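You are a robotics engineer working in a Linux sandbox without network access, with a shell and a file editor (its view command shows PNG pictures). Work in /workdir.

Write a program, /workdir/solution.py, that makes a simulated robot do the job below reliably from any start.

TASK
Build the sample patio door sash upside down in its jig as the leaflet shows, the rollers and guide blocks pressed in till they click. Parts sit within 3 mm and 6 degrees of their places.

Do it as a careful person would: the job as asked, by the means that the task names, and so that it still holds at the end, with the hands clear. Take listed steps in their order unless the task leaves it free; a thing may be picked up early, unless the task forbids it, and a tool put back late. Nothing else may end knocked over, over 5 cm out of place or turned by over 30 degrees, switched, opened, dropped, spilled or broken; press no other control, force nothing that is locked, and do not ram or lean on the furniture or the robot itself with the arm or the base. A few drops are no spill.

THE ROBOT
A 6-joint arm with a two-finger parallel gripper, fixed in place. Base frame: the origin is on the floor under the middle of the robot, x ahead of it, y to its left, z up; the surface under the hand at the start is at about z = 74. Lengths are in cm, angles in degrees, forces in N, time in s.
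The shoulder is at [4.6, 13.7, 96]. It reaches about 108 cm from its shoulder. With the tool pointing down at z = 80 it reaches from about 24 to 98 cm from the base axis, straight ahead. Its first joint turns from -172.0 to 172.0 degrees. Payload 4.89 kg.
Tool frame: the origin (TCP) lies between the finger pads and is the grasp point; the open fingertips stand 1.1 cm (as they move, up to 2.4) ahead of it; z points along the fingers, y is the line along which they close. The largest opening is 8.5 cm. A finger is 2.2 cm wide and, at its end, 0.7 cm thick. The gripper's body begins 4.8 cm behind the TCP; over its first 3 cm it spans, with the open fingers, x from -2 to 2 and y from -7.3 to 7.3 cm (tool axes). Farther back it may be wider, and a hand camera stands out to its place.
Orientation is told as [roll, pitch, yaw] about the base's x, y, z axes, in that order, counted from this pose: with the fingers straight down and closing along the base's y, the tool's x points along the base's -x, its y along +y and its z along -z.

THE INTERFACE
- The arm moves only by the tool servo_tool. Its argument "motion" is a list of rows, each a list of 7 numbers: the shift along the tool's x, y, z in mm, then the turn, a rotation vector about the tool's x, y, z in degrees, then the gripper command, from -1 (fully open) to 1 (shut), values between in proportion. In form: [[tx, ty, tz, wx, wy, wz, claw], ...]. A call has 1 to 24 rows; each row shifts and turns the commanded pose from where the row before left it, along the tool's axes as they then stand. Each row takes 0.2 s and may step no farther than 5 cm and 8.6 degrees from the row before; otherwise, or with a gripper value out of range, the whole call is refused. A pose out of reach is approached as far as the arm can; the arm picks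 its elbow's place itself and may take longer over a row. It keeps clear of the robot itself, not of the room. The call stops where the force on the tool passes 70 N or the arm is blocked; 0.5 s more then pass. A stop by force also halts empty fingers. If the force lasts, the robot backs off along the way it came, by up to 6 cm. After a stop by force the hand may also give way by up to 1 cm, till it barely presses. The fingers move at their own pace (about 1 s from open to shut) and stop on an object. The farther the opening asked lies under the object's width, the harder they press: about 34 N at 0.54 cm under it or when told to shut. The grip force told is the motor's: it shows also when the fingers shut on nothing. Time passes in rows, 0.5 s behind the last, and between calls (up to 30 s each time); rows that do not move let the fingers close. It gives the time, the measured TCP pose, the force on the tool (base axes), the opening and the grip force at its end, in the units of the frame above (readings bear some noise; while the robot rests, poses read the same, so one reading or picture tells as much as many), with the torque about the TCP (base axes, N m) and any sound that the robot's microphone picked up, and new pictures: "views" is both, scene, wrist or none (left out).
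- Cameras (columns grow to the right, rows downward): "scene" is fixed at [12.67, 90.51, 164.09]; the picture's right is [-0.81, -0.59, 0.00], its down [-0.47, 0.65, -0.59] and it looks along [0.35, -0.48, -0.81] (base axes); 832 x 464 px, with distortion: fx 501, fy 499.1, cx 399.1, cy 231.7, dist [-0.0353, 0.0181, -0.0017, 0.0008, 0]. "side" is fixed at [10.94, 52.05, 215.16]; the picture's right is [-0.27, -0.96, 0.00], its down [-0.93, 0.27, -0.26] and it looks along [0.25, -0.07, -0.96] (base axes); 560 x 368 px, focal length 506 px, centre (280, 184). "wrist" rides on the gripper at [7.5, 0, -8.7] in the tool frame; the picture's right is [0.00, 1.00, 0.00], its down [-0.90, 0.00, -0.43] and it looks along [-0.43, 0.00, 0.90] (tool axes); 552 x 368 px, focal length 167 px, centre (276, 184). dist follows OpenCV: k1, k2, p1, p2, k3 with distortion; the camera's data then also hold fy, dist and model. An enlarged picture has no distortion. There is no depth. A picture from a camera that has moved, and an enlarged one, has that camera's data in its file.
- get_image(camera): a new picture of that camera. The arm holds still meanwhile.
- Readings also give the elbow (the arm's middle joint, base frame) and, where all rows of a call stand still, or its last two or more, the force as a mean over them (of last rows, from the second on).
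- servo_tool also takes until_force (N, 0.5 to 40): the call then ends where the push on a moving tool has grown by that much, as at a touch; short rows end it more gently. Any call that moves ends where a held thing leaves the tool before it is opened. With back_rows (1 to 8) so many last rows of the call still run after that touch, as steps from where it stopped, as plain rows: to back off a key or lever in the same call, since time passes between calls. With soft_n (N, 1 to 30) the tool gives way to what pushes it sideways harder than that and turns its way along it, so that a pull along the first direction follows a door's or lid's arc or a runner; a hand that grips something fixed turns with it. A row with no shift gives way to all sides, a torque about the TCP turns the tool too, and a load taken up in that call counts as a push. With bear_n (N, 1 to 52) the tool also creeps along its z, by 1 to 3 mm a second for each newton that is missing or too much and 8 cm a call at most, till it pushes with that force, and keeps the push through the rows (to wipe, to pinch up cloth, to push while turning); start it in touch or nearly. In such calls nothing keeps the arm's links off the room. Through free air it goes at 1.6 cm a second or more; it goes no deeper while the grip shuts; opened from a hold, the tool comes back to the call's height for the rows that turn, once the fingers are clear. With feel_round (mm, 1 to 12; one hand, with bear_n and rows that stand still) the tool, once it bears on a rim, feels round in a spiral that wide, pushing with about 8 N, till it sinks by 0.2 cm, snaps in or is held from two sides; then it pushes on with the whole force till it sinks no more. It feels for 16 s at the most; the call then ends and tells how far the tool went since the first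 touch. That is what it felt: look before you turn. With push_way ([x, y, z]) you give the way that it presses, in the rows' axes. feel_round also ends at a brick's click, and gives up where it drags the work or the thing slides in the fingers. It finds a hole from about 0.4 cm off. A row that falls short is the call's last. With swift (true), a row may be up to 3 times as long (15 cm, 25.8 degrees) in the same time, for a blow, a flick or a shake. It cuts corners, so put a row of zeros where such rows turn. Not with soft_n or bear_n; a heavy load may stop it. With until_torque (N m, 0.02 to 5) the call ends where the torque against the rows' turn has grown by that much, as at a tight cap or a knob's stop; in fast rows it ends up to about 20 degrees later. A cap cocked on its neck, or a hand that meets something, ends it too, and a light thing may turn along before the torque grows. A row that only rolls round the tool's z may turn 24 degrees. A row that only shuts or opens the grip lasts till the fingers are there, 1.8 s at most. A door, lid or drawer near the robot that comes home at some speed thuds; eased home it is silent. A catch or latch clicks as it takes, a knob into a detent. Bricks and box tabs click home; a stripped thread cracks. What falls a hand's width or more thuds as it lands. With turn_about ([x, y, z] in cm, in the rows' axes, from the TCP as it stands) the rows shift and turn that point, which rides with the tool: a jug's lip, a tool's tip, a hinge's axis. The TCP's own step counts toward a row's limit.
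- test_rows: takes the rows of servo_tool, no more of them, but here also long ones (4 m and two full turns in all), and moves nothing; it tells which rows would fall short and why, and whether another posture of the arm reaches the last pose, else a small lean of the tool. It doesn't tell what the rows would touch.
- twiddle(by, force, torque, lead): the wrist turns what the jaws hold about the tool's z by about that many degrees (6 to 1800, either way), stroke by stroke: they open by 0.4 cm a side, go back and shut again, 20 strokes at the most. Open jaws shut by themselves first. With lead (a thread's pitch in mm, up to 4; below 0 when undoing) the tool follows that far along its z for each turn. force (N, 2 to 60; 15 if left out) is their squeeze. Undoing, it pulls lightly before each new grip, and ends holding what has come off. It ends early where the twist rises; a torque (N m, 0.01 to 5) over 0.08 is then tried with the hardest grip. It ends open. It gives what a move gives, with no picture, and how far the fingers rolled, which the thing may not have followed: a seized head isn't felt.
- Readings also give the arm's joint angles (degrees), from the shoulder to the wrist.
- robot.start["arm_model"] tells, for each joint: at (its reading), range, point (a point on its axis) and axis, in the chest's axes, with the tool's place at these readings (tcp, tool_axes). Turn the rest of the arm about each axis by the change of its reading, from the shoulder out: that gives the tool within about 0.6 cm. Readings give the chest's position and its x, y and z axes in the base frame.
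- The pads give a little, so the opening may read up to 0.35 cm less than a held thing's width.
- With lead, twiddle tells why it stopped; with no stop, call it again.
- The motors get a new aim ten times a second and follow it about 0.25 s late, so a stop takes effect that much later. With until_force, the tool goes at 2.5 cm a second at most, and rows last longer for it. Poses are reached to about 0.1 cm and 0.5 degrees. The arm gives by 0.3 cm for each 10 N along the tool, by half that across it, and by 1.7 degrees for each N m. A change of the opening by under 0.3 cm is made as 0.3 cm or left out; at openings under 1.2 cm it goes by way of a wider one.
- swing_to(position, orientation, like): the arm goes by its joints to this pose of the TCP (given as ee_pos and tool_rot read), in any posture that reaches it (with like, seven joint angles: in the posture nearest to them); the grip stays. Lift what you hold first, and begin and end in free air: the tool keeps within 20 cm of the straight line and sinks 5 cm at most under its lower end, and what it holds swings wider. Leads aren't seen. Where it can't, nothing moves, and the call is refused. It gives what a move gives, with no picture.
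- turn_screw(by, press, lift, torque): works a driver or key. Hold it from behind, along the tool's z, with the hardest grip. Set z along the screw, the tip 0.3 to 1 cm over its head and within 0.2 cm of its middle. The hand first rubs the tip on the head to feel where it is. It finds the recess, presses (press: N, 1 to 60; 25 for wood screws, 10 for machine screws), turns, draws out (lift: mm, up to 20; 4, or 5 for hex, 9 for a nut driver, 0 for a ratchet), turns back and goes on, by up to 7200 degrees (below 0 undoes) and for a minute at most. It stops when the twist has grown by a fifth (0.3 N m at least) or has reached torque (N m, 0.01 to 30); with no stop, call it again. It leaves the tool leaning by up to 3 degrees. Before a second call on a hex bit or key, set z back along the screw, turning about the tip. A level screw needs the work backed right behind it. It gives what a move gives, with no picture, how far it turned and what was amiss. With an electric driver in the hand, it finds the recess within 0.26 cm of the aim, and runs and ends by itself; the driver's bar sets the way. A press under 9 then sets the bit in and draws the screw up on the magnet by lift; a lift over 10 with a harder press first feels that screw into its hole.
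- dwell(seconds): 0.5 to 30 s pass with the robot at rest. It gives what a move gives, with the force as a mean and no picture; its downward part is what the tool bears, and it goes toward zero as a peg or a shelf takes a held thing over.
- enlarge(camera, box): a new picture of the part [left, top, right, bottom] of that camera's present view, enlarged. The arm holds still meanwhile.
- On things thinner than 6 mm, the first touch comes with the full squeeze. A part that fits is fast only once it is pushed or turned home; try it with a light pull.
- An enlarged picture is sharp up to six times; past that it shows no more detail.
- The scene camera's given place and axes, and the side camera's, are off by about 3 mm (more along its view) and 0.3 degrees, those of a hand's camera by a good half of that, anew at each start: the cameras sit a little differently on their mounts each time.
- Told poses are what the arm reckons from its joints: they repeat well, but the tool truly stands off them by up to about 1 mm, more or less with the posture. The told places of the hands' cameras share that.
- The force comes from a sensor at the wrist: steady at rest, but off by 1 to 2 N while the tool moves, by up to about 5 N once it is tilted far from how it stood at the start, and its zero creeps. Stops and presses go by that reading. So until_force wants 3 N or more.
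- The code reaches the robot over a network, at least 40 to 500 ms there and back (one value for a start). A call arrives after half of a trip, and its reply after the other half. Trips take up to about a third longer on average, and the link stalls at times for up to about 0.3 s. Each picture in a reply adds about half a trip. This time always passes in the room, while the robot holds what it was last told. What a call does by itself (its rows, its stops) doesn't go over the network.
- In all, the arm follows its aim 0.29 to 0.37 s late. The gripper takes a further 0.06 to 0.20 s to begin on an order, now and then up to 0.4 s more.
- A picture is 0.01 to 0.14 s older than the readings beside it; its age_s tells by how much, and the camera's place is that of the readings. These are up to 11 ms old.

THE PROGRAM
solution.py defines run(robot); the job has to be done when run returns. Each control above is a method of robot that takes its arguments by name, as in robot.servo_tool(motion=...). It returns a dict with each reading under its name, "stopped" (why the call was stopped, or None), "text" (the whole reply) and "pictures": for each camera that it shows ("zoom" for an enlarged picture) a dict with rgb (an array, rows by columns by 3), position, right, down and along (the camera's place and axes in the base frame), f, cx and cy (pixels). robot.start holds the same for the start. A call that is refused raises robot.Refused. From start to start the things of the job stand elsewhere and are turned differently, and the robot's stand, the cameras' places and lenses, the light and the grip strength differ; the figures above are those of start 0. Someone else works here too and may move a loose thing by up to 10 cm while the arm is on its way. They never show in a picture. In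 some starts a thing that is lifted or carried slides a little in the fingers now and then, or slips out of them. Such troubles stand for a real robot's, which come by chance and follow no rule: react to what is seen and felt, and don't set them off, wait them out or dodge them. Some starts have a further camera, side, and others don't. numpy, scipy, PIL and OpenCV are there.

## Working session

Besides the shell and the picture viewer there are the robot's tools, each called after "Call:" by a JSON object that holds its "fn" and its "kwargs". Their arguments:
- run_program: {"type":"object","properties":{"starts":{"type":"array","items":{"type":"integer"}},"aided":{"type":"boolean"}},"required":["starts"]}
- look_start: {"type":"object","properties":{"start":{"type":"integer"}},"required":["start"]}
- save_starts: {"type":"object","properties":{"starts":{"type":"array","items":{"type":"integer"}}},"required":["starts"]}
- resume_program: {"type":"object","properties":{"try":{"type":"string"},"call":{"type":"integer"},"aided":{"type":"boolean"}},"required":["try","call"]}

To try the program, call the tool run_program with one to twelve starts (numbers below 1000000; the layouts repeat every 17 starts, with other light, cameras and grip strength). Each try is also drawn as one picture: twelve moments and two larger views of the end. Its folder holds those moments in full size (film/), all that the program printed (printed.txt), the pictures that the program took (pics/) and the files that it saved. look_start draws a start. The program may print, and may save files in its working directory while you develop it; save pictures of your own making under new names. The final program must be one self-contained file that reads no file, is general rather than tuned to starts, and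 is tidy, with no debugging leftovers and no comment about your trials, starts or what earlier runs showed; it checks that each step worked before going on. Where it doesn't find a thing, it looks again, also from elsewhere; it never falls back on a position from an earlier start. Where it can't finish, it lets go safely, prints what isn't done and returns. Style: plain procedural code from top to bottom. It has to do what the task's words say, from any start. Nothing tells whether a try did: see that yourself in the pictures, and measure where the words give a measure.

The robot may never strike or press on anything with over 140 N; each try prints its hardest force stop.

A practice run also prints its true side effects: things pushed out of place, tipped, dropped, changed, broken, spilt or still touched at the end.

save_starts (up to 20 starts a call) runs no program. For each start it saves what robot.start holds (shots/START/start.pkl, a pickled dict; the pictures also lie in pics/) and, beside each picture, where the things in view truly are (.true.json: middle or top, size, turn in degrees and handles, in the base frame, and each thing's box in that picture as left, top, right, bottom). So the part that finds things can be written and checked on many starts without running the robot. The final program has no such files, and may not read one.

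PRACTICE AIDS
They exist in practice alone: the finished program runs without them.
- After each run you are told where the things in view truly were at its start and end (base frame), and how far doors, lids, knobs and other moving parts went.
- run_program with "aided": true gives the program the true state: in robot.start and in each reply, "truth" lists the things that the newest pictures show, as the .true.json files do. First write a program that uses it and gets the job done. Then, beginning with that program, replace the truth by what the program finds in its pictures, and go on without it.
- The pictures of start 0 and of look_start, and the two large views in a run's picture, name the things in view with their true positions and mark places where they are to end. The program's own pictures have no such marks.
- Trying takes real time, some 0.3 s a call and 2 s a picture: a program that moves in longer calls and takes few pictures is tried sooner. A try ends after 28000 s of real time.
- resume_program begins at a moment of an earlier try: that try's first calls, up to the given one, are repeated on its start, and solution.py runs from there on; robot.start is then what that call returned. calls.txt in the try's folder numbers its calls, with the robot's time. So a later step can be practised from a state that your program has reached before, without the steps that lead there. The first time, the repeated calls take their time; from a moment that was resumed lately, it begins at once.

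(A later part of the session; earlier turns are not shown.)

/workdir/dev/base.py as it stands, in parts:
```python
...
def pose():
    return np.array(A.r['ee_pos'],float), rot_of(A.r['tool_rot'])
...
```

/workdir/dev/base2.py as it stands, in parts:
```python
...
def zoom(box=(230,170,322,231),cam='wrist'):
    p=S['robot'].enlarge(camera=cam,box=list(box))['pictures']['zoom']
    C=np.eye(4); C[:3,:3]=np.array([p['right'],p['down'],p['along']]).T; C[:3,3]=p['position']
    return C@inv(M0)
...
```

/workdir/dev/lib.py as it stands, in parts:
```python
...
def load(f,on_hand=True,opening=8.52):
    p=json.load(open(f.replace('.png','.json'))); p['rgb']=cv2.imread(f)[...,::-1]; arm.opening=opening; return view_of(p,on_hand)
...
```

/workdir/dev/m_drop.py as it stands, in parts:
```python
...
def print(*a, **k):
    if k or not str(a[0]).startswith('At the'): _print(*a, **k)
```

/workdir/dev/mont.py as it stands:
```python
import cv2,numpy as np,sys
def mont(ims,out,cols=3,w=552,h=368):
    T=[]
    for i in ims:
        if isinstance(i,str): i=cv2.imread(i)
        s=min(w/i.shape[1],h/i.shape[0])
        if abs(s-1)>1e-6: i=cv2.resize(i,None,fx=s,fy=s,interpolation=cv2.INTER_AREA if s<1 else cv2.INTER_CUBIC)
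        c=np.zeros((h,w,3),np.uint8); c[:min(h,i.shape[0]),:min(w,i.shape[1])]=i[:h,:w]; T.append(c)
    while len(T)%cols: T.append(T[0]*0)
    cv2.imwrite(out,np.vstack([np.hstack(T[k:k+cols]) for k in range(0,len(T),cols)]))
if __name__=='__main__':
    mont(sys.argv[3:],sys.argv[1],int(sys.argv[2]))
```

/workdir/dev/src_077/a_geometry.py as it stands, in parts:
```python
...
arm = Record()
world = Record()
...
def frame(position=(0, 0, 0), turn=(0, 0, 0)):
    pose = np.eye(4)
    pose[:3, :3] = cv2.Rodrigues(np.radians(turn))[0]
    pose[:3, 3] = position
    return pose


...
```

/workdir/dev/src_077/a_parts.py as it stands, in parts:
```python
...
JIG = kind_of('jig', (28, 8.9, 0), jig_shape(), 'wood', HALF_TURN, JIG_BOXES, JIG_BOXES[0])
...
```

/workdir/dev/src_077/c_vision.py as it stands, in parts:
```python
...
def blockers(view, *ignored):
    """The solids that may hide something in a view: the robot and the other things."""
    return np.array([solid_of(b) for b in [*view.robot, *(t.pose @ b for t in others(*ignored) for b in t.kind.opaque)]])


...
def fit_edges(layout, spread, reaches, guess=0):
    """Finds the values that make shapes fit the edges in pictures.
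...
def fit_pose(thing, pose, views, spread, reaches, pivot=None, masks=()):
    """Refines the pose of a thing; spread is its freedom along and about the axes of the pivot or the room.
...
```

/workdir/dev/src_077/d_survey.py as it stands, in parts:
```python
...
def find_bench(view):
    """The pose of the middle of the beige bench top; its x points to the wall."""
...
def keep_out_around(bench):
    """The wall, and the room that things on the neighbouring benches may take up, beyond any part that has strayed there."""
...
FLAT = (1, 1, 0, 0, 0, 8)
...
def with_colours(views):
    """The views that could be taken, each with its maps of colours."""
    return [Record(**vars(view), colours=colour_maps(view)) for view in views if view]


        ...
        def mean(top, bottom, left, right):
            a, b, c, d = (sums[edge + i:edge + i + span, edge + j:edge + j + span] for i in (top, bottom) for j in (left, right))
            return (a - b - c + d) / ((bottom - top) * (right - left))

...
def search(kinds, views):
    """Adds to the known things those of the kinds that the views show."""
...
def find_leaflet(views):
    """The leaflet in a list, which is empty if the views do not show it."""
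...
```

```bash
cd /workdir && cat dev/t36.py dev/t37.py && cat src/c_vision.py
```

```text
# calibration, offline, from a run's first pictures
from lib import *
import lib
def first(run):
    d='/workdir/runs/'+run
    pics=sorted(glob.glob(d+'/pics/*zoom.png'),key=lambda f:int(os.path.basename(f).split('_')[0]))
    arm.mount_error=np.eye(4)
    arm.whole_view=load(d+'/pics/000_wrist.png'); arm.aim=arm.whole_view.tool
    vars(arm).update(claw=-1.,snapped=False,load=None)
    vars(world).update(top=74.0, scene_error=np.eye(4), things=[], built={}, failed_grips=[], upset=False, by_edge=False)
    world.whole_view=load(d+'/pics/000_scene.png',False)
    n=lib.note; lib.note=lambda *a:None
    world.bench=find_bench(world.whole_view); world.keep_out=keep_out_around(world.bench)
    V=[load(f) for f in pics[:12]]; views=with_colours(V[:8])
    world.things=find_leaflet(views); search([JIG],views); lib.note=n
    world.leaflet,world.jig=world.things
    return views,V[8:]
if __name__=='__main__':
    for run in sys.argv[1:]:
        views,J=first(run); print(run,end=' '); calibrate(views+J)
        print('    ',show(world.jig.pose),np.array([fit_pose(world.jig,world.jig.pose,[v],(.001,0,0,0,0,0),(.1,)).quality for v in views+J]))
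from t36 import *
import time
for run in sys.argv[1:]:
    views,J=first(run); V=views+J
    print(run,show(world.jig.pose))
    for v in J:
        fs=[fit_pose(world.jig,frame((x,y,0))@world.jig.pose,[v],(1,1,0.3,0,0,3),(.5,.3,.15)) for x in (-.6,0,.6) for y in (-.6,0,.6)]
        f=max(fs,key=lambda f:f.evidence); print('  ',show(v.tool),show(f.pose),np.array([g.quality for g in fs]))
    solids=[blockers(v,world.jig) for v in V]; jig=fit_pose(world.jig, world.jig.pose, V[-4:], FLAT, (0.7, 0.5)).pose; print(show(jig))
    def layout(values):
        e,p=frame(values[:3], values[3:6]), jig @ frame(values[6:9], (0, 0, values[9]))
        return [(v, v.told @ e, JIG.shape, p, s) for v, s in zip(V, solids)]
    for x in (-.5,-.25,0,.25,.5):
        for y in (-.5,-.25,0,.25,.5):
            t=time.time(); val,fits=fit_edges(layout, [0.1] * 3 + [0.15] * 3 + [1, 1, 0.03, 3], (0.4, 0.3, 0.25, 0.15, 0.1, 0.1), np.r_[x, y, np.zeros(8)])
            print(x,y,val,fits.mean().round(2),'%.1f'%(time.time()-t))


# ---------------------------------------------------------------- pictures

NOMINAL_MOUNT = frame((7.5, 0, -8.75), (0, -25.5, 0)) @ turned(z=90)


def view_of(picture, on_hand):
    """A picture with its camera, the tool's pose and the boxes of the robot that may show in it."""
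    told = frame(picture['position'])
    told[:3, :3] = Rotation.from_matrix(np.array([picture[k] for k in ('right', 'down', 'along')]).T).as_matrix()
    tool, hand = told @ inv(NOMINAL_MOUNT) if on_hand else arm.aim, hand_boxes(arm.opening)
    return Record(image=picture['rgb'].astype('f4'), told=told, on_hand=on_hand, tool=tool,
                  focal=np.array([picture['f'], picture.get('fy', picture['f'])]),
                  centre=np.array([picture['cx'], picture['cy']]) - 0.5, dist=picture.get('dist'),
                  robot=tool @ hand[4:] if on_hand else arm_boxes(joints_for(tool)[0], hand)[0])


def camera_of(view):
    return view.told @ (arm.mount_error if view.on_hand else world.scene_error)


def project(view, points, camera=None):
    camera = camera_of(view) if camera is None else camera
    local = (points - camera[:3, 3]) @ camera[:3, :3]
    flat = local[..., :2] / np.maximum(local[..., 2:], 1e-3)
    if view.dist is not None:
        r2 = (flat ** 2).sum(-1, keepdims=True)
        flat = flat * (1 + view.dist[0] * r2 + view.dist[1] * r2 ** 2)
    return flat * view.focal + view.centre


def sample(image, pixels, outside=np.nan):
    pixels = pixels.astype('f4')
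    return cv2.remap(image, pixels[..., 0], pixels[..., 1], cv2.INTER_LINEAR, borderValue=(outside,) * 4)


def enlarged(camera, whole, pixel, zoom):
    size = np.array(whole.image.shape[1::-1])
    half = size / zoom / 2
    pixel = np.clip(pixel, half, size - half)
    reply = robot.enlarge(camera=camera, box=[int(v) for v in (*pixel - half, *pixel + half)])
    return view_of(reply['pictures']['zoom'], whole.on_hand)


def photo(zoom=1.75, middle=None):
    """An enlarged picture from the hand's camera, around a point or of all ahead of the fingers."""
    whole = arm.whole_view
    pixel = (whole.centre[0], 0) if middle is None else project(whole, np.asarray(middle), arm.aim @ NOMINAL_MOUNT)
    view = enlarged('wrist', whole, pixel, zoom)
    if arm.load:
        arm.load.pose = view.tool @ arm.hold
    return view


def scene_photo(middle, height):
    """An enlarged picture from the fixed camera that takes in a height around a point."""
    whole = world.whole_view
    zoom = len(whole.image) * norm(middle - whole.told[:3, 3]) / whole.focal[0] / height
    return enlarged('scene', whole, project(whole, middle), zoom)


# ---------------------------------------------------------------- fitting shapes to edges

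def hidden(points, eye, solids):
    covered = np.zeros(len(points), bool)
    for solid in solids:
        if not len(points) or ((np.vstack([points, eye]) @ solid[:, :3].T).min(0) > solid[:, 3]).any():
            continue
        here, there = points @ solid[:, :3].T - solid[:, 3], solid[:, :3] @ eye - solid[:, 3]
        cross = here / np.where(np.abs(here - there) < 1e-9, 1e-9, here - there)
        enter = np.where(here > 0, np.where(there > 0, 2, cross), 0).max(1)
        leave = np.where((here <= 0) & (there > 0), cross, 1).min(1)
        covered |= enter < leave
    return covered


def blockers(view, *ignored):
    """The solids that may hide something in a view: the robot and the other things."""
    return np.array([solid_of(b) for b in [*view.robot, *(t.pose @ b for t in others(*ignored) for b in t.kind.opaque)]])


def edge_profiles(view, camera, shape, pose, reach, solids):
    """Spots on the visible edges of a shape, and the picture's contrast across each, within reach."""
    eye = apply(inv(pose), camera[:3, 3])
    scale = view.focal[0] / max((pose[:3, 3] - camera[:3, 3]) @ camera[:3, 2], 5)
    start, end, face, other_face = shape.edges.transpose(1, 0, 2)
    counts = np.maximum(1, np.round(norm(end - start, axis=1) * scale / 7)).astype(int)
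    edge = np.repeat(np.arange(len(counts)), counts)
    piece = (end - start)[edge] / counts[edge, None]
    spots = start[edge] + piece * (np.arange(len(edge)) - np.repeat(np.cumsum(counts) - counts, counts) + 0.5)[:, None]
    rays = unit(eye - spots)
    pixels = project(view, apply(pose, spots), camera)
    along = project(view, apply(pose, spots + 0.4 * piece), camera) - pixels
    seen = np.maximum((rays * face[edge]).sum(1), (rays * other_face[edge]).sum(1)) > 0.03
    seen &= ((pixels > 4) & (pixels < np.array(view.image.shape[1::-1]) - 5)).all(1) & (norm(along, axis=1) > 0.6)
    outside = (spots + 0.02 * (face + other_face)[edge])[seen]
    seen[seen] = ~hidden(outside, eye, shape.solids) & ~hidden(apply(pose, outside), camera[:3, 3], solids)
    if not seen.any():
        return None
    pixels, along = pixels[seen], along[seen]
    across = unit(along)[:, ::-1] * [1, -1]
    reach = max(reach * scale, 1.5)
    offsets = np.arange(-np.ceil(reach) - 3, np.ceil(reach) + 3.1, 0.5)
    strip = (pixels[:, None, None] + offsets[:, None, None] * across[:, None, None]
             + np.linspace(-1, 1, 5)[:, None] * along[:, None, None])
    strip = np.clip(strip, 0, np.array(view.image.shape[1::-1]) - 1.01).reshape(len(pixels), -1, 2)
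    colours = sample(view.image, strip, 0).reshape(len(pixels), -1, 5, 3).mean(2)
    contrast = 2 * norm(gaussian_filter1d(colours, 1.6, axis=1, order=1), axis=2)
    return Record(spots=spots[seen], pixels=pixels, across=across, offsets=offsets, contrast=contrast, reach=reach)


def match_edges(view, camera, shape, pose, reach, solids):
    """Adds to the profiles where the nearest clear edge of the picture lies, and how sure that is."""
    found = edge_profiles(view, camera, shape, pose, reach, solids)
    if found is None:
        return None
    contrast, offsets = found.contrast, found.offsets[1:-1]
    peaks = (contrast[:, 1:-1] >= contrast[:, :-2]) & (contrast[:, 1:-1] > contrast[:, 2:]) & (np.abs(offsets) <= found.reach)
    scores = peaks * contrast[:, 1:-1] ** 0.6 * np.exp(-1.2 * (offsets / found.reach) ** 2)
    best, rows = scores.argmax(1), np.arange(len(scores))
    before, peak, after = (contrast[rows, best + k] for k in range(3))
    offset = offsets[best] + 0.25 * (before - after) / np.minimum(before - 2 * peak + after, -1e-6)
    found.weight = (scores.max(1) > 0) * peak ** 2 / (peak ** 2 + 5 ** 2)
    found.pixels = found.pixels + np.where(found.weight > 0, offset, 0)[:, None] * found.across
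    return found


def fit_edges(layout, spread, reaches, guess=0):
    """Finds the values that make shapes fit the edges in pictures.

    layout(values) lists (view, camera, shape, pose, hiding solids); spread is how far each
    value may be from zero. Gives the values, and for each spot on the edges how well it then fits.
    """
    spread = np.array(spread, float)
    values = np.zeros(len(spread)) + guess
    for reach in reaches:
        matches = [match_edges(*item[:4], reach, item[4]) for item in layout(values)]
        if not any(matches):
            return values, np.zeros(1)

        def misses(trial):
            return np.concatenate([((project(view, apply(pose, m.spots), camera) - m.pixels) * m.across).sum(1)
                                   for (view, camera, _, pose, _), m in zip(layout(trial), matches) if m])

        sure = np.concatenate([m.weight for m in matches if m])
        tolerance = np.concatenate([np.full(len(m.weight), max(0.2 * m.reach, 0.5)) for m in matches if m])
        miss = misses(values)
        slopes = np.stack([(misses(values + 1e-3 * d) - miss) / 1e-3 for d in np.eye(len(values))], 1)
        change = 0 * values
        for widen in (4, 3, 2, 1, 1, 1, 1):
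            weight = sure / (1 + ((miss + slopes @ change) / (widen * tolerance)) ** 2)
            change = -np.linalg.solve(slopes.T @ (slopes * weight[:, None]) + np.diag(spread ** -2),
                                      slopes.T @ (weight * miss) + values / spread ** 2)
        values = values + change
    return values, sure * np.exp(-(miss + slopes @ change) ** 2 / 2)


def fit_pose(thing, pose, views, spread, reaches, pivot=None, masks=()):
    """Refines the pose of a thing; spread is its freedom along and about the axes of the pivot or the room.

    Edges inside the masks, which are boxes, are left out.
    """
    pivot = frame(pose[:3, 3]) if pivot is None else pivot
    solids = [[*blockers(view, thing), *map(solid_of, masks)] for view in views]
    free = np.nonzero(spread)[0]

    def placed(values):
        full = np.zeros(6)
        full[free] = values
        return pivot @ frame(full[:3], full[3:]) @ inv(pivot) @ pose

    values, fits = fit_edges(
        lambda values: [(v, camera_of(v), thing.kind.shape, placed(values), s) for v, s in zip(views, solids)],
        np.array(spread)[free], reaches)
    return Record(pose=placed(values), quality=fits.mean(), evidence=(fits - 0.3).sum(), count=len(fits))
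```

```bash
cd /workdir && cat src/f_task.py
```

```text
# ---------------------------------------------------------------- the steps of the leaflet

def step_of(name, kind, place, bases, depth, yaw=0):
    """place is the part's middle in the jig, bases what it goes into or onto, and depth how far."""
    return Record(name=name, kind=kind, place=frame(place, (0, 0, yaw)), bases=bases, depth=depth, clicks=kind in (ROLLER, GUIDE))


STEPS = [
    step_of('head rail', HEAD_RAIL, (0, 0, 2.4), ['jig'], 1.65),
    step_of('first lower peg', PEG, (-SOCKET, 0, 3.9), ['head rail'], 2.6),
    step_of('second lower peg', PEG, (SOCKET, 0, 3.9), ['head rail'], 2.6),
    step_of('first stile', STILE, (-SOCKET, 0, 10), ['head rail'], 2.4),
    step_of('second stile', STILE, (SOCKET, 0, 10), ['head rail'], 2.4, 180),
    step_of('pane', PANE, (0, 0, 9.9), ['first stile', 'second stile'], 12.8),
    step_of('first upper peg', PEG, (-SOCKET, 0, 15.9), ['first stile'], 2.6),
    step_of('second upper peg', PEG, (SOCKET, 0, 15.9), ['second stile'], 2.6),
    step_of('roller rail', ROLLER_RAIL, (0, 0, 18.2), ['first stile', 'second stile'], 2.4),
    step_of('first roller', ROLLER, (-ROLLER_POCKET, 0, 19.9), ['roller rail'], 2.35),
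    step_of('second roller', ROLLER, (ROLLER_POCKET, 0, 19.9), ['roller rail'], 2.35),
    step_of('first guide block', GUIDE, (-SOCKET, 0, 20.3), ['roller rail'], 1.2),
    step_of('second guide block', GUIDE, (SOCKET, 0, 20.3), ['roller rail'], 1.2),
    step_of('dust seal', SEAL, (0, 0, 20.4), ['roller rail'], 1.2),
]
FITTINGS = {step.name: step for step in STEPS if step.bases == ['roller rail']}
HOVER = 2.0


def goal_of(step):
    """Where a part belongs, going by where the things that take it really stand."""
    bases = [world.built[name] for name in step.bases]
    if len(bases) == 1:
        return bases[0].pose @ inv(bases[0].place) @ step.place
    ends = np.array([base.pose[:3, 3] for base in bases])
    yaw = np.degrees(np.arctan2(*(ends[1] - ends[0])[1::-1]))
    return frame(ends.mean(0) + [0, 0, step.place[2, 3] - bases[0].place[2, 3]], (0, 0, yaw))


def goals_of(step):
    """The goal in all its equal turns; a small part may also be let go when it is short of its seat."""
    shorts = np.arange(0, step.depth - 0.55, 0.3) if step.name in FITTINGS else [0]
    return [Record(pose=raised(goal_of(step), short) @ turn, turn=turn, short=short,
                   rise=step.depth - short + HOVER, cost=1.5 * short, final=True)
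            for turn in step.kind.alike for short in shorts]


# ---------------------------------------------------------------- taking and putting down

def close_ups(thing):
    """Pictures of a part near the fingers, taken at rest. They also tell where the tool is."""
    settle(arm.aim)
    if thing.kind is STILE:
        views = [photo(3, apply(thing.pose, (0, 0, z))) for z in (-5, 5)]
    else:
        views = [photo(3, thing.pose[:3, 3] - [0, 0, 1]) if thing.kind.half[0] < 3 else photo()]
    arm.aim = views[-1].tool
    return views


def identify(thing):
    """Takes a close look at a loose part. Tells whether it lies as was thought."""
    views = close_ups(thing)
    fits = [fit_pose(thing, pose, views, FLAT, (0.5, 0.3, 0.15)) for pose in flips(thing.kind, thing.pose, 0.7)]
    fit = max(fits, key=lambda fit: fit.evidence * (1.15 if fit is fits[0] else 1))
    note('look', thing.kind.name, show(fit.pose), np.array([f.evidence for f in fits]).round(), float(fit.quality), fit.count, 'shift', np.array(apart(fit.pose, thing.pose)), versus(thing, fit.pose))  #DEV
    if fit.quality < (0.45 if thing.kind.half.max() > 3 else 0.38) or fit.count < 10:
        world.things = others(thing)
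        raise Trouble(f'the {thing.kind.name} is not where it was')
    as_thought = fit is fits[0] and (apart(fit.pose, thing.pose) < (0.6, 8)).all()
    thing.pose = fit.pose
    return as_thought


def pick(plan):
    """Takes a part and lifts it. Does not where a close look calls for another plan."""
    thing = plan.thing
    set_opening(plan.width + plan.play)
    travel(standoff(thing.kind, thing.pose, thing.pose @ plan.tool, plan.width))
    if not (thing.kind is PANE and world.by_edge or identify(thing)):
        return False
    tool = thing.pose @ plan.tool
    above = standoff(thing.kind, thing.pose, tool, plan.width)
    arrived = settle(above) and move(tool, step=0.5, until_force=8)
    if arrived:
        set_opening(0)
    widest = max(plan.width, 2 * extent(inv(plan.tool) @ thing.kind.bulk)[1])
    if not (arrived and plan.width - 0.35 - 1.6 * (plan.skew > 0) < arm.opening < widest + 0.35):
        world.failed_grips.append(tool)
        set_opening(plan.width + plan.play)
        move(above)
        raise Trouble(f'the fingers did not get {"hold of" if arrived else "through to"} the {thing.kind.name}')
    arm.hold = arm.grip = inv(plan.tool)
    arm.load, arm.contact, arm.down, arm.snapped = thing, apply(arm.grip, plan.contact), -tool[2, :3], False
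    if not move(raised(arm.aim, lift_of(thing)), step=0.75):
        raise Trouble(f'the {thing.kind.name} did not come up')
    return True


def face_view(pane):
    """A picture of the held pane from the fixed camera, in a list, since the hand's camera sees it edge on."""
    base = min((t for t in world.things if t.kind in (JIG, HOLDER)), key=lambda t: apart(t.pose, pane.pose)[0])
    view = scene_photo((pane.pose + base.pose)[:3, 3] / 2 + [0, 0, 2], 38)
    return [view] if calibrate_scene(view, [t for t in others(pane) if apart(t.pose, base.pose)[0] < 16]) else []


def fit_held(views, wide=False):
    """Fits the held part to pictures. It may have slid between the pads, and where it fits badly or wide is set, turned.

    A guide block or the seal shows too little of itself to tell more than its shift to the side.
    """
    load, pivot = arm.load, arm.aim @ frame(arm.contact)
    small = load.kind in (GUIDE, SEAL)

    def fit_from(x, z, angle):
        freedom = (0.05, 0.01, 0, 0, 0, 0) if small else (0.2, 0.04, 0.15, 0.1, 2 if angle else 0.4, 0.3)
        pose = pivot @ frame((x, 0, z), (0, angle, 0)) @ inv(pivot) @ load.pose
        return fit_pose(load, pose, views, freedom, (0.4, 0.25, 0.12, 0.08, 0.05)[small:], pivot)

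    near = list(itertools.product((-0.5, 0, 0.5), [0] if small else (0, 0.4, 0.9)))
    far = [length * arm.down[::2] for length in np.arange(0.9, 1.5 + 2 * (fingertip(arm.opening) - arm.contact[2]), 0.4)]
    fit = fit_from(0, 0, 0)
    for shifts, angles, gain, enough in ((near, [0], 0.06, 0.68 + wide), (far, [0], 0.1, 0.45 + wide),
                                         (near + far, (-12, -5, 5, 12), 0.06, 0.5), (near, range(-90, 91, 6), 0.15, 0)):
        slid = max((fit_from(*shift, angle) for shift in shifts for angle in angles), key=lambda fit: fit.quality * (fit.count > 12))
        note('  alt', float(fit.quality), float(slid.quality), np.array(apart(fit.pose, slid.pose)), versus(load, slid.pose))  #DEV
        fit = slid if slid.quality > fit.quality + gain else fit
        if small or fit.quality > enough:
            break
    change = inv(pivot) @ fit.pose @ inv(load.pose) @ pivot  #DEV
    note('hold', load.kind.name, change[:3, 3], turn_of(change), float(fit.quality), fit.count, versus(load, fit.pose), 'prior', versus(load, load.pose)[:26])  #DEV
    return fit


def measure_hold(wide=False, sag=0):
    """Finds how the part lies in the fingers now, if it hangs lower by sag. Gives the pictures from the hand's camera."""
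    load = arm.load
    load.pose = arm.aim @ arm.hold
    views = close_ups(load)
    faces = face_view(load) if load.kind is PANE else []
    if faces or load.kind is not PANE:
        load.pose = raised(arm.aim @ arm.grip, -sag)
        load.pose = fit_held(views + faces, wide).pose
    arm.hold = inv(arm.aim) @ load.pose
    return views


def release(play=1.2):
    """Opens the fingers, lifts them off whatever they touch and draws them back from the part."""
    thing, width = arm.load, arm.opening
    thing.pose, arm.load = arm.aim @ arm.hold, None
    set_opening(width + play)
    move(raised(arm.aim, 0.6), raised(arm.aim, 0.6), standoff(thing.kind, thing.pose, raised(arm.aim, 0.6), width), step=1)


def put_down(rest, square=True):
    """Sets the held part on the bench. It is measured first if it is held square."""
    thing = arm.load
    travel(raised(rest.pose, rest.rise) @ inv(arm.hold))
    if square:
        measure_hold()
    seat = rest.pose @ inv(arm.hold)
    settle(raised(seat, rest.rise - 0.9))
    move(raised(seat, -0.4), step=0.2, until_force=4)
    release(1.2 if square else 2)
    thing.pose = rest.pose
    if may_lean(thing):
        withdraw()
        examine(thing)
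    else:
        identify(thing)


# ---------------------------------------------------------------- fitting a part

TRIALS = [(0, 0, 0), (0, 0, 0), (0.15, 0, 0), (-0.15, 0, 0), (0, 0.15, 0), (0, -0.15, 0), (0, 0, 1), (0, 0, -1),
          (0.15, 0.15, 0), (-0.15, -0.15, 0), (0.15, -0.15, 0), (-0.15, 0.15, 0)]


def height_over(pose):
    return arm.reply['ee_pos'][2] - pose[2, 3]


def line_up(step, turn, trial, views):
    """Measures what takes the held part, and brings that over its place. Gives the tool's pose at the seat."""
    for base in (world.built[name] for name in step.bases):
        fit = fit_pose(base, base.pose, views, (0.03, 0.03, 0, 0, 0, 0.1), (0.25, 0.12, 0.08))
        note('base', base.kind.name, (fit.pose - base.pose)[:3, 3], apart(fit.pose, base.pose)[1], float(fit.quality), fit.count, versus(base, fit.pose))  #DEV
        if fit.quality > 0.4 and camera_of(views[0])[2, 2] < -0.5:
            base.pose = fit.pose
    seat = goal_of(step) @ frame((*trial[:2], 0), (0, 0, trial[2])) @ turn @ inv(arm.hold)
    if not usable([raised(seat, step.depth - 0.6)], hand_boxes(arm.opening), obstacles(), 0)[0]:
        raise Trouble(f'the {step.name} has slid too far in the fingers')
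    move(raised(seat, step.depth + 1.5))
    settle(raised(seat, step.depth + 0.8))
    return seat


def enter(step, seat):
    """Lowers the held part into the mouth of its place. Tells whether it went in."""
    move(raised(seat, step.depth - 0.6), step=0.125, until_force=5)
    note('ENTRY', step.name, step.depth - height_over(seat))  #DEV
    if step.kind is not PANE or height_over(seat) > step.depth - 0.35:
        return height_over(seat) < step.depth - 0.35
    # A pane that catches by a corner turns between the pads, and the wrist feels little of it.
    free_force = arm.reply['ft_force'][2]
    move(raised(seat, step.depth - 1.8), step=0.25, until_force=5)
    arm.load.pose = arm.aim @ arm.hold
    faces = face_view(arm.load)
    if not faces and arm.reply['ft_force'][2] > free_force + 2.5:
        raise Trouble('the pane catches where it cannot be seen')
    return not faces or apart(fit_held(faces, wide=True).pose, arm.load.pose)[1] < 3


def insert(step, goal):
    """Leads the held part into its place and lets go of it."""
    travel(raised(goal.pose, goal.rise) @ inv(arm.hold))
    sag = 0
    for count, trial in enumerate(TRIALS):
        seat = line_up(step, goal.turn, trial, measure_hold(count % 2, sag))
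        if enter(step, seat):
            move(raised(seat, goal.short or -0.2), step=0.5 if step.depth > 5 else 0.25, until_force=10)
            note('MISS', height_over(seat), 'short', goal.short)  #DEV
            if height_over(seat) < max(min(1.2, step.depth - 0.7), goal.short + 0.25):
                release()
                return
        if step.kind in (GUIDE, SEAL):
            sag = np.clip(sag + height_over(seat) - step.depth, 0, 0.8)
        move(raised(seat, step.depth + 1.5), step=0.75)
    raise Trouble(f'the {step.name} would not go in')


def shut_fingers():
    """Shuts the empty fingers, to push with them."""
    set_opening(0)
    if arm.opening > 0.3:
        set_opening(arm.opening + 2)
        raise Trouble('something is between the fingers')


def hand_over(spot, yaws):
    """The tool with its shut fingertips on a spot on top of the sash, in the yaw and lean that are easiest to get to."""
    axis = unit(np.cross(spot[:3, 3] - arm.shoulder, [0, 0, 1]))
    leans = np.repeat([0, 5, 10, 15], len(yaws))
    tools = fingers_on(spot[:3, 3], [frame(turn=axis * lean) @ spot @ turned(z=yaw) for lean, yaw in zip(leans, itertools.cycle(yaws))])
    swing = np.abs(joints_for(tools)[0] - joints_for(arm.aim)[0]).max(1)
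    good = joints_for(tools)[1] & usable(raised(tools, 3.5), hand_boxes(0), obstacles(), 0.3)
    return tools[(swing + 40 * leans + 2000 * ~good).argmin()]


def press(step, thing):
    """Pushes a part home with the shut fingertips, and feels whether it is at its seat."""
    rail = step.kind in (HEAD_RAIL, ROLLER_RAIL)
    shut_fingers()
    for x in (-8.6, 8.6) if rail else (0,):
        top = hand_over(goal_of(step) @ frame((x, 0, step.kind.half[2])), (90, -90) if rail else (0, 180))
        above = raised(top, max(thing.pose[2, 3] - goal_of(step)[2, 3], 0) + 2)
        travel(above)
        settle(above)
        move(raised(top, -0.6), step=0.2, until_force=7)
        note('PRESS', step.name, 7, height_over(top), show(top))  #DEV
        for force in (20, 32, 40) if step.clicks and -0.4 < height_over(top) < 0.5 else ():
            if not arm.snapped:
                move(raised(top, -2), step=0.15, until_force=force)
                note('PRESS', step.name, force, height_over(top), arm.snapped)  #DEV
        height = height_over(top)
        move(raised(top, max(height, 0) + 2.5))
    if not -0.3 < height < 0.22:
        raise Trouble(f'the {step.name} is not at its seat')
    thing.pose = goal_of(step)


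def slide(plan):
    """Bears on a lying part with the shut fingertips, slides it along and looks where it has got to."""
    thing = plan.thing
    shut_fingers()
    travel(raised(plan.tool, 3))
    move(raised(plan.tool, -1), step=0.2, until_force=4)
    if height_over(plan.tool) > 1.8:
        raise Trouble(f'the fingers did not get through to the {thing.kind.name}')
    strokes = int(norm(plan.slide) / 8) + 1
    for _ in range(strokes):
        poses = [arm.aim] * 6 + line(arm.aim, frame(plan.slide / strokes) @ arm.aim, 0.5)
        send(poses, dict(bear_n=7, until_force=20, push_way=(-arm.aim[2, :3]).tolist()))
        arm.aim = arm.told
    thing.pose = frame((arm.aim - plan.tool)[:3, 3] * [1, 1, 0]) @ settled(thing.kind, thing.pose)
    move(raised(arm.aim, 1), raised(arm.aim, 3))
    withdraw()
    examine(thing)


def count_as_built(step, thing):
    """Counts a step as done. A fitting that gave no click is looked at from the side."""
    thing.built, thing.place, world.built[step.name] = True, step.place, thing
    world.things = others(thing) + [thing]
    if step.name in FITTINGS and not (step.clicks and arm.snapped):
        check_fittings()


def side_views(spot):
    """Two pictures of a spot on the sash from the robot's side, which show how high things stand."""
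    views = [look_from(spot + world.bench[:3, :3] @ [-18, side, 12], spot, 0) for side in (-9, 9)]
    return [view for view in views if view]


def fit_in_place(step, thing, views, heights):
    """Fits a part at some heights over its seat, by the edges that an empty place would not show as well."""
    goal = goal_of(step)
    mouth = goal @ box((-13, 13), (-2, 2), (-20, min(step.depth, 2.6) + 0.25 - step.kind.half[2]))
    fit = max((fit_pose(thing, raised(goal, height), views, (0.05, 0.05, 0.1, 0.5, 0.5, 0.5), (0.3, 0.2, 0.12), masks=[mouth])
               for height in heights), key=lambda fit: fit.evidence)
    note('in place?', step.name, (fit.pose - goal)[:3, 3], turn_of(inv(goal) @ fit.pose), float(fit.quality), fit.count, versus(thing, fit.pose))  #DEV
    return fit


def check_fittings():
    """Looks whether the sash stands upright with all that was put into its roller rail at its seat."""
    top = apply(world.built['roller rail'].pose, (0, 0, ROLLER_RAIL.half[2]))
    views = side_views(top)
    if right_sash(views):
        views = side_views(top)
    for name in [name for name in FITTINGS if name in world.built]:
        thing = world.built[name]
        fit = fit_in_place(FITTINGS[name], thing, views, [0])
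        if views and (fit.quality < 0.45 or fit.pose[2, 3] > thing.pose[2, 3] + 0.25):
            world.things = others(world.built.pop(name))
            raise Trouble(f'the {name} is not at its seat')


def finish(step, thing):
    """Sees that a part is in its place, presses it home where that is needed, and counts it as built."""
    thing.pose = goal_of(step)
    views = close_ups(thing)
    fit = max((fit_pose(thing, raised(thing.pose, height), views, (0.05, 0.05, 0.2, 0.5, 0.5, 0.5), (0.3, 0.2, 0.12, 0.08))
               for height in (0, 0.5, 1)), key=lambda fit: fit.quality)
    note('placed', step.name, (fit.pose - thing.pose)[:3, 3], turn_of(inv(thing.pose) @ fit.pose), float(fit.quality), fit.count, versus(thing, fit.pose))  #DEV
    if step.clicks or fit.quality < 0.5 or not same_pose(step.kind, fit.pose, thing.pose, 0.25, 2 if step.kind.half[0] < 3 else 1):
        thing.pose = fit.pose
        press(step, thing)
    else:
        thing.pose = fit_pose(thing, thing.pose, views, (0.05, 0.05, 0, 0, 0, 0.5), (0.3, 0.12, 0.08)).pose
    count_as_built(step, thing)


def shifting_plan(thing):
    """The best way to bring a part to where it can be taken better, or None. A part is lifted twice at most for that."""
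    if thing.kind is PANE:
        return sliding_plan(thing) if world.by_edge else None
    ways = [nearest_way(thing.kind, thing.pose), frame(turn=turn_of(thing.pose))][:2 if thing.kind.half.max() < 3 else 1]
    for way in ways if thing.shifts < 2 else ():
        plan = first_with_a_way(shifting_plans(thing, way))
        if plan:
            thing.shifts += 1
            return plan
    return sliding_plan(thing)


def plan_for(step):
    """The best next grip for a step. Of several parts it prefers the one that the sash will hem in most."""
    loose = [thing for thing in loose_parts() if thing.kind is step.kind]
    if not loose:
        raise Trouble(f'no {step.kind.name} was found')
    later = [cost_later(thing.kind, thing.pose) * (len(loose) > 1) for thing in loose]
    plans = []
    for planner in (direct_plans, regrip_plans):
        for thing, hemmed in zip(loose, later):
            for plan in planner(thing, goals_of(step)):
                plan.cost += max(later) - hemmed
                plans.append(plan)
        best = first_with_a_way(plans)
        if best and best.cost < HOPELESS:
            break
    parts = loose_parts()
    gaps = clearance(np.array([t.pose @ t.kind.bulk[None] for t in parts]), np.array([t.pose @ t.kind.bulk for t in loose]), 8)
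    for k in np.argsort(gaps)[:(gaps < 8).sum()]:
        best = best or shifting_plan(parts[k])
    if best is None:
        raise Trouble(f'there is no way to take the {step.name}')
    return best


def plan_for_room():
    """A plan to shift a part that could not be taken from where it is once the sash stands, or None."""
    for thing in loose_parts():
        if thing.kind is not STILE and cost_later(thing.kind, thing.pose) == HOPELESS:
            plan = shifting_plan(thing)
            if plan:
                return plan
    return None


def work_on(step):
    """Moves a part on by one grip: to its place, or to where it can be taken better."""
    world.keep_out = keep_out_around(world.bench)
    world.by_edge = step.kind is PANE and any(thing.kind is PANE and abs(thing.pose[2, 1]) > 0.1 for thing in world.things)
    plan = (step.name == 'first stile' and plan_for_room()) or plan_for(step)
    if plan.slide is not None:
        note('SLIDE', plan.thing.kind.name, show(plan.thing.pose), plan.slide, show(plan.tool))  #DEV
        return slide(plan)
    note('STEP', step.name, plan.thing.kind.name, float(plan.cost), 'pick', show(plan.thing.pose @ plan.tool), 'place', show(plan.goal.pose @ plan.tool), plan.width, plan.skew, plan.goal.final)  #DEV
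    if not pick(plan):
        return
    if plan.goal.final:
        insert(step, plan.goal)
        finish(step, plan.thing)
    else:
        put_down(plan.goal, square=not plan.skew)


# ---------------------------------------------------------------- recovering

SURVEY_SHIFTS = (0, 4, -4)


def search_all(views):
    for kinds in ([HOLDER], [HEAD_RAIL, ROLLER_RAIL, PANE, STILE], [PEG, ROLLER, GUIDE, SEAL]):
        search(kinds, views)
    find_fallen(views)


def survey(shift):
    """Looks over the bench, forgets the loose things that have gone and finds those that are missing."""
    views = survey_views(shift)
    if right_sash(views):
        raise Trouble('the sash had tipped')
    for thing in world.things:
        if not thing.built and thing.kind is not LEAFLET:
            fit = fit_pose(thing, thing.pose, views, FLAT, (0.3, 0.2))
            thing.pose, thing.quality = fit.pose, fit.quality
            if fit.quality < .6: note('   refit', thing.kind.name, float(fit.quality), versus(thing, fit.pose))  #DEV
    world.things = [t for t in world.things if t.built or t.kind is LEAFLET or t.quality > 0.5]
    search_all(views)
    note('survey: missing', [k.name for k, _ in STOCK if missing(k)], [(t.kind.name, versus(t, t.pose)) for t in world.things if off(t)])  #DEV


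def right_sash(views):
    """Pushes the sash upright with the fingers if it has tipped against the side of the jig. Tells whether it had."""
    top = world.built.get('roller rail') or world.built.get('pane')
    if top is None:
        return False
    foot = world.jig.pose @ frame((0, 0, 0.8))
    fits = [fit_pose(top, foot @ turned(x=lean) @ inv(foot) @ top.pose, views, (0, 0.1, 0.1, 3, 0, 0), (0.8, 0.4, 0.2), foot)
            for lean in (0, -5, 5, -10, 10)]
    leaning = max(fits, key=lambda fit: fit.evidence).pose
    note('lean', apart(leaning, top.pose), np.array([f.evidence for f in fits]), versus(top, leaning))  #DEV
    if apart(leaning, top.pose)[1] < 2.5:
        return False
    grip = frame((0, 0, top.kind.half[2]))
    upright = raised(hand_over(top.pose @ grip, (0, 180)), -2.8)
    between = frame(0.6 * ((leaning - top.pose) @ grip)[:3, 3] * [1, 1, 0]) @ upright
    set_opening(FULL_OPENING)
    travel(raised(between, 7))
    if move(between, upright, step=0.5, until_force=10):
        for opening in np.linspace(7, 2 * top.kind.half[1] + 0.4, 5):
            set_opening(opening)
        set_opening(5)
    move(raised(arm.aim, 7))
    return True


def look_in_place(step):
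    """Looks whether a part that is not on the bench has got into its place, and if so finishes the step."""
    thing = part_of(step.kind, goal_of(step))
    views = side_views(apply(thing.pose, (0, 0, step.kind.half[2])))
    fit = fit_in_place(step, thing, views, np.arange(0, min(step.depth, 2.4), 0.4))
    if fit.quality > 0.45:
        thing.pose, arm.snapped = fit.pose, False
        press(step, thing)
        count_as_built(step, thing)


def lay_aside():
    """Puts the held part on the bench, whichever way it can be put down with the grip that it has."""
    thing = arm.load
    move(raised(arm.aim, 3), step=1, until_force=12)
    measure_hold(wide=True)
    for rest in sorted(resting_places(thing), key=lambda rest: rest.cost + (rest.pose @ inv(arm.hold))[2, 2] * 10):
        tool = rest.pose @ inv(arm.hold)
        if (usable([tool], hand_boxes(arm.opening + 1.2), obstacles(), 0.05)[0]
                and route(arm.aim, raised(tool, rest.rise), carried_boxes(), obstacles())):
            return put_down(rest)
    raise Trouble(f'there is no place to put the {thing.kind.name} down')


def lower_and_release():
    move(raised(arm.aim, world.top - lowest(arm.aim @ carried_boxes())), step=0.5, until_force=4)
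    release()


def withdraw():
    """Raises the empty hand above all that is on the bench."""
    rise = max(world.top + 24 - arm.aim[2, 3], 4)
    inward = unit((arm.shoulder - arm.aim[:3, 3]) * [1, 1, 0])
    for shift in ([0, 0, rise], inward * 8 + [0, 0, rise], inward * 16 + [0, 0, rise], [0, 0, 4]):
        if joints_for(frame(shift) @ arm.aim)[1][0] and route(arm.aim, frame(shift) @ arm.aim, carried_boxes(), obstacles()):
            return travel(frame(shift) @ arm.aim)


def recover(step, count):
    if arm.load and count > 4:
        lower_and_release()
    if arm.load:
        lay_aside()
    withdraw()
    survey(SURVEY_SHIFTS[count % 3])
    if missing(step.kind):
        look_in_place(step)


# ---------------------------------------------------------------- the job

def look_around():
    """Finds the bench, the leaflet, the jig and the parts."""
    world.bench = find_bench(world.whole_view)
    unknown = [box((9, 24), (-5, 42), (0, 15)), box((13, 24), (-5, 42), (0, 31)), box((-24, 24), (-42, 42), (0, 15))]
    world.keep_out = np.concatenate([keep_out_around(world.bench), world.bench @ np.array(unknown)])
    for shift in SURVEY_SHIFTS:
        views = survey_views(shift)
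        world.things = find_leaflet(views)
        if world.things:
            search([JIG], views)
        if not missing(JIG):
            break
    else:
        raise Trouble('the leaflet and the jig were not found')
    world.leaflet, world.jig = world.things
    world.built['jig'] = world.jig
    world.jig.built, world.jig.place = True, np.eye(4)
    middle = world.jig.pose[:3, 3]
    calibrate(views + [view for view in (look_from(middle + [0, 0, 28], middle, yaw) for yaw in (-100, -15, 70, 155)) if view])
    world.top = world.bench[2, 3] = world.jig.pose[2, 3]
    world.bench = refine_bench(views)
    world.keep_out = keep_out_around(world.bench)
    search_all(views)
    world.upset = any(missing(kind) for kind, _ in STOCK)


def steps_left():
    return [step for step in STEPS if step.name not in world.built]


def build():
    """Does the steps in their order. After a trouble it looks over the bench again."""
    turns, troubles = collections.Counter(), collections.Counter()
    while steps_left():
        step = steps_left()[0]
        turns[step.name] += 1
        if turns[step.name] > 30 or troubles[step.name] > 7:
            raise Trouble(f'the {step.name} could not be brought to its place')
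        try:
            if world.upset:
                recover(step, troubles[step.name] - 1)
                world.upset = False
            else:
                work_on(step)
        except (Trouble, robot.Refused) as trouble:
            print(f'At the {step.name}: {trouble}.')
            note('TROUBLE', trouble)  #DEV
            troubles[step.name] += 1
            world.upset = True
        dump(step.name + ' built' * (step.name in world.built) + ' upset' * world.upset)  #DEV


def stand_down():
    """Lets go of what is held, on the bench if that can be done, and takes the hand away."""
    for action in (lay_aside, lower_and_release, withdraw):
        try:
            if arm.load or action is withdraw:
                action()
        except (Trouble, robot.Refused) as trouble:
            print('While clearing away:', trouble)


def run(the_robot):
    global robot
    robot = the_robot
    robot = Counted(the_robot)  #DEV
    vars(arm).update(reply=robot.start, claw=-1.0, opening=FULL_OPENING, load=None, snapped=False,
                     mount_error=np.eye(4), shoulder=np.array([6.0, 0, 96]))
    arm.whole_view = view_of(robot.start['pictures']['wrist'], True)
    arm.aim = arm.whole_view.tool
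    vars(world).update(top=74.0, scene_error=np.eye(4), things=[], built={}, failed_grips=[], upset=False, by_edge=False)
    world.whole_view = view_of(robot.start['pictures']['scene'], False)
    for kind, _ in STOCK[2:]:
        kind.grips = grips_of(kind)
    try:
        look_around()
        build()
    except Exception as trouble:
        print('Stopped:', trouble)
    stand_down()
    print('Not done: ' + ', '.join(step.name for step in steps_left()) if steps_left() else 'The sash is built.')
```

```bash
cd /workdir && ls runs | wc -l; ls runs | grep -E "^0(6[0-9]|7[0-9])" | tr '\n' ' '; nproc; df -h . | tail -1; cat dev/lib.py
```

```text
247
060_start2 061_start5 062_start7 063_start11 064_start128 065_start2 066_start128 067_start12 067_start13 067_start14 067_start15 067_start16 067_start17 067_start20 067_start22 067_start41 067_start45 067_start6 067_start9 068_start129 068_start130 068_start131 068_start132 068_start133 068_start134 068_start135 068_start136 068_start137 068_start138 068_start139 068_start140 069_start16 070_start16 071_start17 072_start136 073_start131 074_start139 075_start15 076_start41 077_start141 077_start142 077_start143 077_start144 077_start145 077_start146 077_start147 077_start148 077_start149 077_start150 077_start151 077_start152 2
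/dev/vda        252G  8.0G   74G  10% /
import sys,glob,pickle,json,os
sys.path.insert(0,'/workdir/dev')
for _f in sorted(glob.glob('/workdir/src/*.py'))+['/workdir/dev/hooks.py']: exec(compile(open(_f).read(),_f,'exec'))
def note(*a): print(*[('%.2f' % v if isinstance(v, float) else v) for v in a])
from mont import mont
arm.opening=8.52; arm.mount_error=np.eye(4); world.scene_error=np.eye(4); arm.shoulder=np.array([6,0,96.]); arm.load=None; world.top=74.
def load(f,on_hand=True,opening=8.52):
    p=json.load(open(f.replace('.png','.json'))); p['rgb']=cv2.imread(f)[...,::-1]; arm.opening=opening; return view_of(p,on_hand)
def start(s): return pickle.load(open(f'/workdir/shots/{s}/start.pkl','rb'))
def truth(s): return json.load(open(f'/workdir/shots/{s%17}/pics/000_scene.true.json'))['things']
def bgr(i): return np.ascontiguousarray(np.nan_to_num(i).clip(0,255).astype('u1')[...,::-1])
def zooms(d): return [load(f) for f in sorted(glob.glob(d+'/pics/*zoom.png')) if abs(json.load(open(f.replace('.png','.json')))['position'][2]-74)<62]
def drawbox(im,v,B,col=(0,0,255),k=1):
    C=np.array(list(itertools.product((-1,1),repeat=3)),float); uv=(project(v,apply(B,C))+.5)*k-.5
    for i in range(8):
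        for j in range(i):
            if np.abs(C[i]-C[j]).sum()==2: cv2.line(im,tuple((uv[i]*16).astype(int)),tuple((uv[j]*16).astype(int)),col,1,cv2.LINE_AA,4)
def draw(v,items,k=2,crop=None,gain=1):
    im=cv2.resize(bgr(255*(v.image/255)**(1/gain)),None,fx=k,fy=k,interpolation=cv2.INTER_CUBIC); P=[]
    for s,T in items:
        m=edge_profiles(v,camera_of(v),s,T,.1,[])
        if not m: continue
        for p,a in zip(m.pixels,m.across):
            t=a[::-1]*[1,-1]*1.2; P.append(p)
            cv2.line(im,*[tuple(np.round(((q+.5)*k-.5)*16).astype(int)) for q in (p-t,p+t)],(0,0,255),1,cv2.LINE_AA,4)
    if crop and P:
        lo=np.maximum((np.min(P,0)-crop)*k,0).astype(int); hi=((np.max(P,0)+crop)*k).astype(int); im=im[lo[1]:hi[1],lo[0]:hi[0]]
    return im
world.things=[]
STARTS=(17,1,2,3,5,6,9,11,12,13,32)
NAMES={'head rail':HEAD_RAIL,'corner peg':PEG,'sash stile':STILE,'acrylic pane':PANE,'roller rail':ROLLER_RAIL,'dust seal':SEAL,'sash roller':ROLLER,'guide block':GUIDE}
def true_things(s):
    out=[]
    for t in truth(s):
        if t['name'] in NAMES:
            k=NAMES[t['name']]; out.append(Record(kind=k,built=False,pose=frame(t['centre'],(0,0,t['yaw']))@(turned(x=90) if k is ROLLER else turned())))
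    return out
KINDS={k.name:k for k in (HEAD_RAIL,ROLLER_RAIL,PEG,STILE,PANE,ROLLER,GUIDE,SEAL,JIG,HOLDER,LEAFLET)}
def load_world(s):
    w=pickle.load(open(glob.glob(f'/workdir/runs/01[67]_start{s}/w.pkl')[0],'rb'))
    world.things=[Record(kind=KINDS[n],pose=p,shifts=0,built=n=='jig',quality=q,merit=m) for n,p,q,m in w['things']]
    world.bench=w['bench']; world.top=w['top']; arm.mount_error=w['mount']; arm.aim=w['aim']; arm.load=None; arm.opening=8.52
    world.jig=[t for t in world.things if t.kind is JIG][0]; world.jig.place=np.eye(4); world.built={'jig':world.jig}
    world.keep_out=keep_out_around(world.bench)
def fake_build(step,thing=None):
    thing=thing or [t for t in world.things if t.kind is step.kind and not t.built][0]
    thing.pose=goal_of(step); thing.place=step.place; thing.built=True; world.built[step.name]=thing
def all_grips():
    for kind,_ in STOCK[2:]: kind.grips=grips_of(kind)
```

```bash
cd /workdir/dev && ls ../runs | awk -F_ '{print $1}' | uniq -c | awk '$1>5' | tr '\n' ' '; cat > t38.py <<'EOF'
# calibration variants under injected mount errors
from t36 import *
import time
def first2(run,extra):
    d='/workdir/runs/'+run
    pics=sorted(glob.glob(d+'/pics/*zoom.png'),key=lambda f:int(os.path.basename(f).split('_')[0]))
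    arm.mount_error=np.eye(4)
    arm.whole_view=load(d+'/pics/000_wrist.png'); arm.aim=arm.whole_view.tool
    vars(arm).update(claw=-1.,snapped=False,load=None)
    vars(world).update(top=74.0, scene_error=np.eye(4), things=[], built={}, failed_grips=[], upset=False, by_edge=False)
    world.whole_view=load(d+'/pics/000_scene.png',False)
    n=lib.note; lib.note=lambda *a:None
    world.bench=find_bench(world.whole_view); world.keep_out=keep_out_around(world.bench)
    V=[load(f) for f in pics[:12]]
    for v in V: v.told=v.told@extra
    views=with_colours(V[:8])
    world.things=find_leaflet(views); search([JIG],views); lib.note=n
    world.leaflet,world.jig=world.things
    return views,V[8:]
def table(views,grid_,jig):
    solids=[blockers(v,world.jig) for v in views]
    def layout(values):
        e,p=frame(values[:3], values[3:6]), jig @ frame(values[6:9], (0, 0, values[9]))
        return [(v, v.told @ e, JIG.shape, p, s) for v, s in zip(views, solids)]
    return [fit_edges(layout, [0.1] * 3 + [0.15] * 3 + [1, 1, 0.03, 3], (0.4, 0.3, 0.25, 0.15, 0.1, 0.1), np.r_[x, y, np.zeros(8)]) for x,y in grid_]
if __name__=='__main__':
  for run in sys.argv[1:]:
    views,J=first2(run,np.eye(4)); V=views+J
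    j0=world.jig.pose.copy()
    jig=fit_pose(world.jig, world.jig.pose, V[-4:], FLAT, (0.7, 0.5)).pose
    G=list(itertools.product((-.5,-.25,0,.25,.5),repeat=2))
    T=table(V,G,jig); q=np.array([f.mean() for _,f in T]); b=T[q.argmax()][0]
    true=jig@frame(b[6:9],(0,0,b[9]))
    print(run,b[:6],'q %.2f'%q.max(),'hits',(q>q.max()-.01).sum(),'second %.2f'%max([0]+list(q[q<q.max()-.03])),'jig0 err',(j0-true)[:2,3],'jig1 err',(jig-true)[:2,3],flush=True)
EOF
timeout 560 python3 t38.py 077_start1{41,42,43,44,45,46,47,48,49,50,51,52} 068_start1{29,30,31,32,33,34,35,36,37,38,39,40}
```

```text
     11 013       6 014       9 016       8 017       6 028       8 035       8 036       8 037       8 038      12 041      12 042      10 043      12 053      12 054      10 059      12 067      12 068      12 077 077_start141 [ 0.06 -0.11 -0.38 -0.06 -0.03  0.11] q 0.77 hits 10 second 0.68 jig0 err [ 0.2  -0.04] jig1 err [0.08 0.01]
077_start142 [ 0.1  -0.17 -0.11 -0.07 -0.05  0.14] q 0.65 hits 13 second 0.56 jig0 err [ 0.16 -0.09] jig1 err [0.05 0.01]
077_start143 [-0.14 -0.1   0.27 -0.17 -0.14 -0.27] q 0.72 hits 11 second 0.65 jig0 err [-0.18  0.38] jig1 err [-0.05  0.21]
077_start144 [ 0.11  0.15 -0.32 -0.11  0.07 -0.28] q 0.68 hits 11 second 0.64 jig0 err [-0.15 -0.02] jig1 err [-0.03  0.08]
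077_start145 [0.1  0.11 0.19 0.07 0.02 0.01] q 0.77 hits 13 second 0.69 jig0 err [-0.13 -0.12] jig1 err [-0.02  0.01]
077_start146 [-0.07  0.07  0.05  0.19 -0.11 -0.07] q 0.70 hits 12 second 0.59 jig0 err [0.06 0.19] jig1 err [-0.01  0.11]
077_start147 [-0.01  0.09  0.25 -0.05 -0.15  0.04] q 0.74 hits 12 second 0.63 jig0 err [-0.24  0.16] jig1 err [-0.05  0.09]
077_start148 [ 0.24  0.17  0.17 -0.05  0.09 -0.05] q 0.66 hits 3 second 0.57 jig0 err [-0.3  -0.29] jig1 err [-0.27 -0.2 ]
077_start149 [ 0.29 -0.04  0.    0.19 -0.03 -0.23] q 0.80 hits 12 second 0.69 jig0 err [ 0.15 -0.18] jig1 err [ 0.02 -0.04]
077_start150 [ 0.02 -0.06  0.13 -0.05  0.06 -0.01] q 0.81 hits 9 second 0.65 jig0 err [-0.04 -0.06] jig1 err [-0.01 -0.  ]
077_start151 [-0.01 -0.22 -0.17  0.26 -0.08 -0.05] q 0.78 hits 2 second 0.66 jig0 err [0.49 0.08] jig1 err [0.37 0.1 ]
077_start152 [ 0.06  0.07  0.24  0.1  -0.15  0.11] q 0.73 hits 11 second 0.56 jig0 err [-0.06  0.04] jig1 err [-0.02  0.02]
068_start129 [-0.1  -0.11  0.01 -0.02  0.2   0.09] q 0.70 hits 11 second 0.63 jig0 err [ 0.07 -0.11] jig1 err [-0.01  0.04]
068_start130 [-0.07 -0.01 -0.39 -0.01 -0.06 -0.09] q 0.75 hits 13 second 0.71 jig0 err [0.15 0.1 ] jig1 err [0.04 0.1 ]
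068_start131 [ 0.13  0.02  0.03 -0.   -0.02  0.08] q 0.75 hits 10 second 0.64 jig0 err [-0.03 -0.14] jig1 err [-0.03 -0.  ]
068_start132 [ 0.03  0.15  0.55  0.07 -0.07  0.16] q 0.70 hits 9 second 0.63 jig0 err [-0.3  -0.06] jig1 err [-0.16  0.04]
068_start133 [-0.01 -0.09  0.13 -0.05  0.06  0.03] q 0.73 hits 9 second 0.59 jig0 err [-0.01 -0.03] jig1 err [-0.01  0.  ]
068_start134 [ 0.07 -0.03 -0.07 -0.07  0.12 -0.01] q 0.70 hits 10 second 0.64 jig0 err [ 0.   -0.16] jig1 err [-0.01  0.03]
068_start135 [-0.    0.14 -0.41 -0.06  0.18 -0.15] q 0.66 hits 7 second 0.62 jig0 err [-0.05  0.03] jig1 err [-0.02  0.14]
068_start136 [ 0.04  0.21  0.09  0.14  0.03 -0.09] q 0.78 hits 11 second 0.67 jig0 err [-0.14 -0.02] jig1 err [-0.03 -0.01]
068_start137 [ 0.19  0.06 -0.09 -0.08  0.06 -0.05] q 0.66 hits 13 second 0.60 jig0 err [-0.11 -0.2 ] jig1 err [-0.01 -0.06]
068_start138 [ 0.03  0.22 -0.15 -0.04 -0.12 -0.07] q 0.73 hits 13 second 0.61 jig0 err [-0.2   0.09] jig1 err [-0.06  0.01]
068_start139 [ 0.03 -0.11 -0.1   0.03  0.04 -0.07] q 0.77 hits 12 second 0.64 jig0 err [ 0.17 -0.03] jig1 err [-0.    0.09]
068_start140 [ 0.19 -0.11 -0.08 -0.01  0.04 -0.14] q 0.76 hits 13 second 0.65 jig0 err [ 0.11 -0.17] jig1 err [ 0.03 -0.02]
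```

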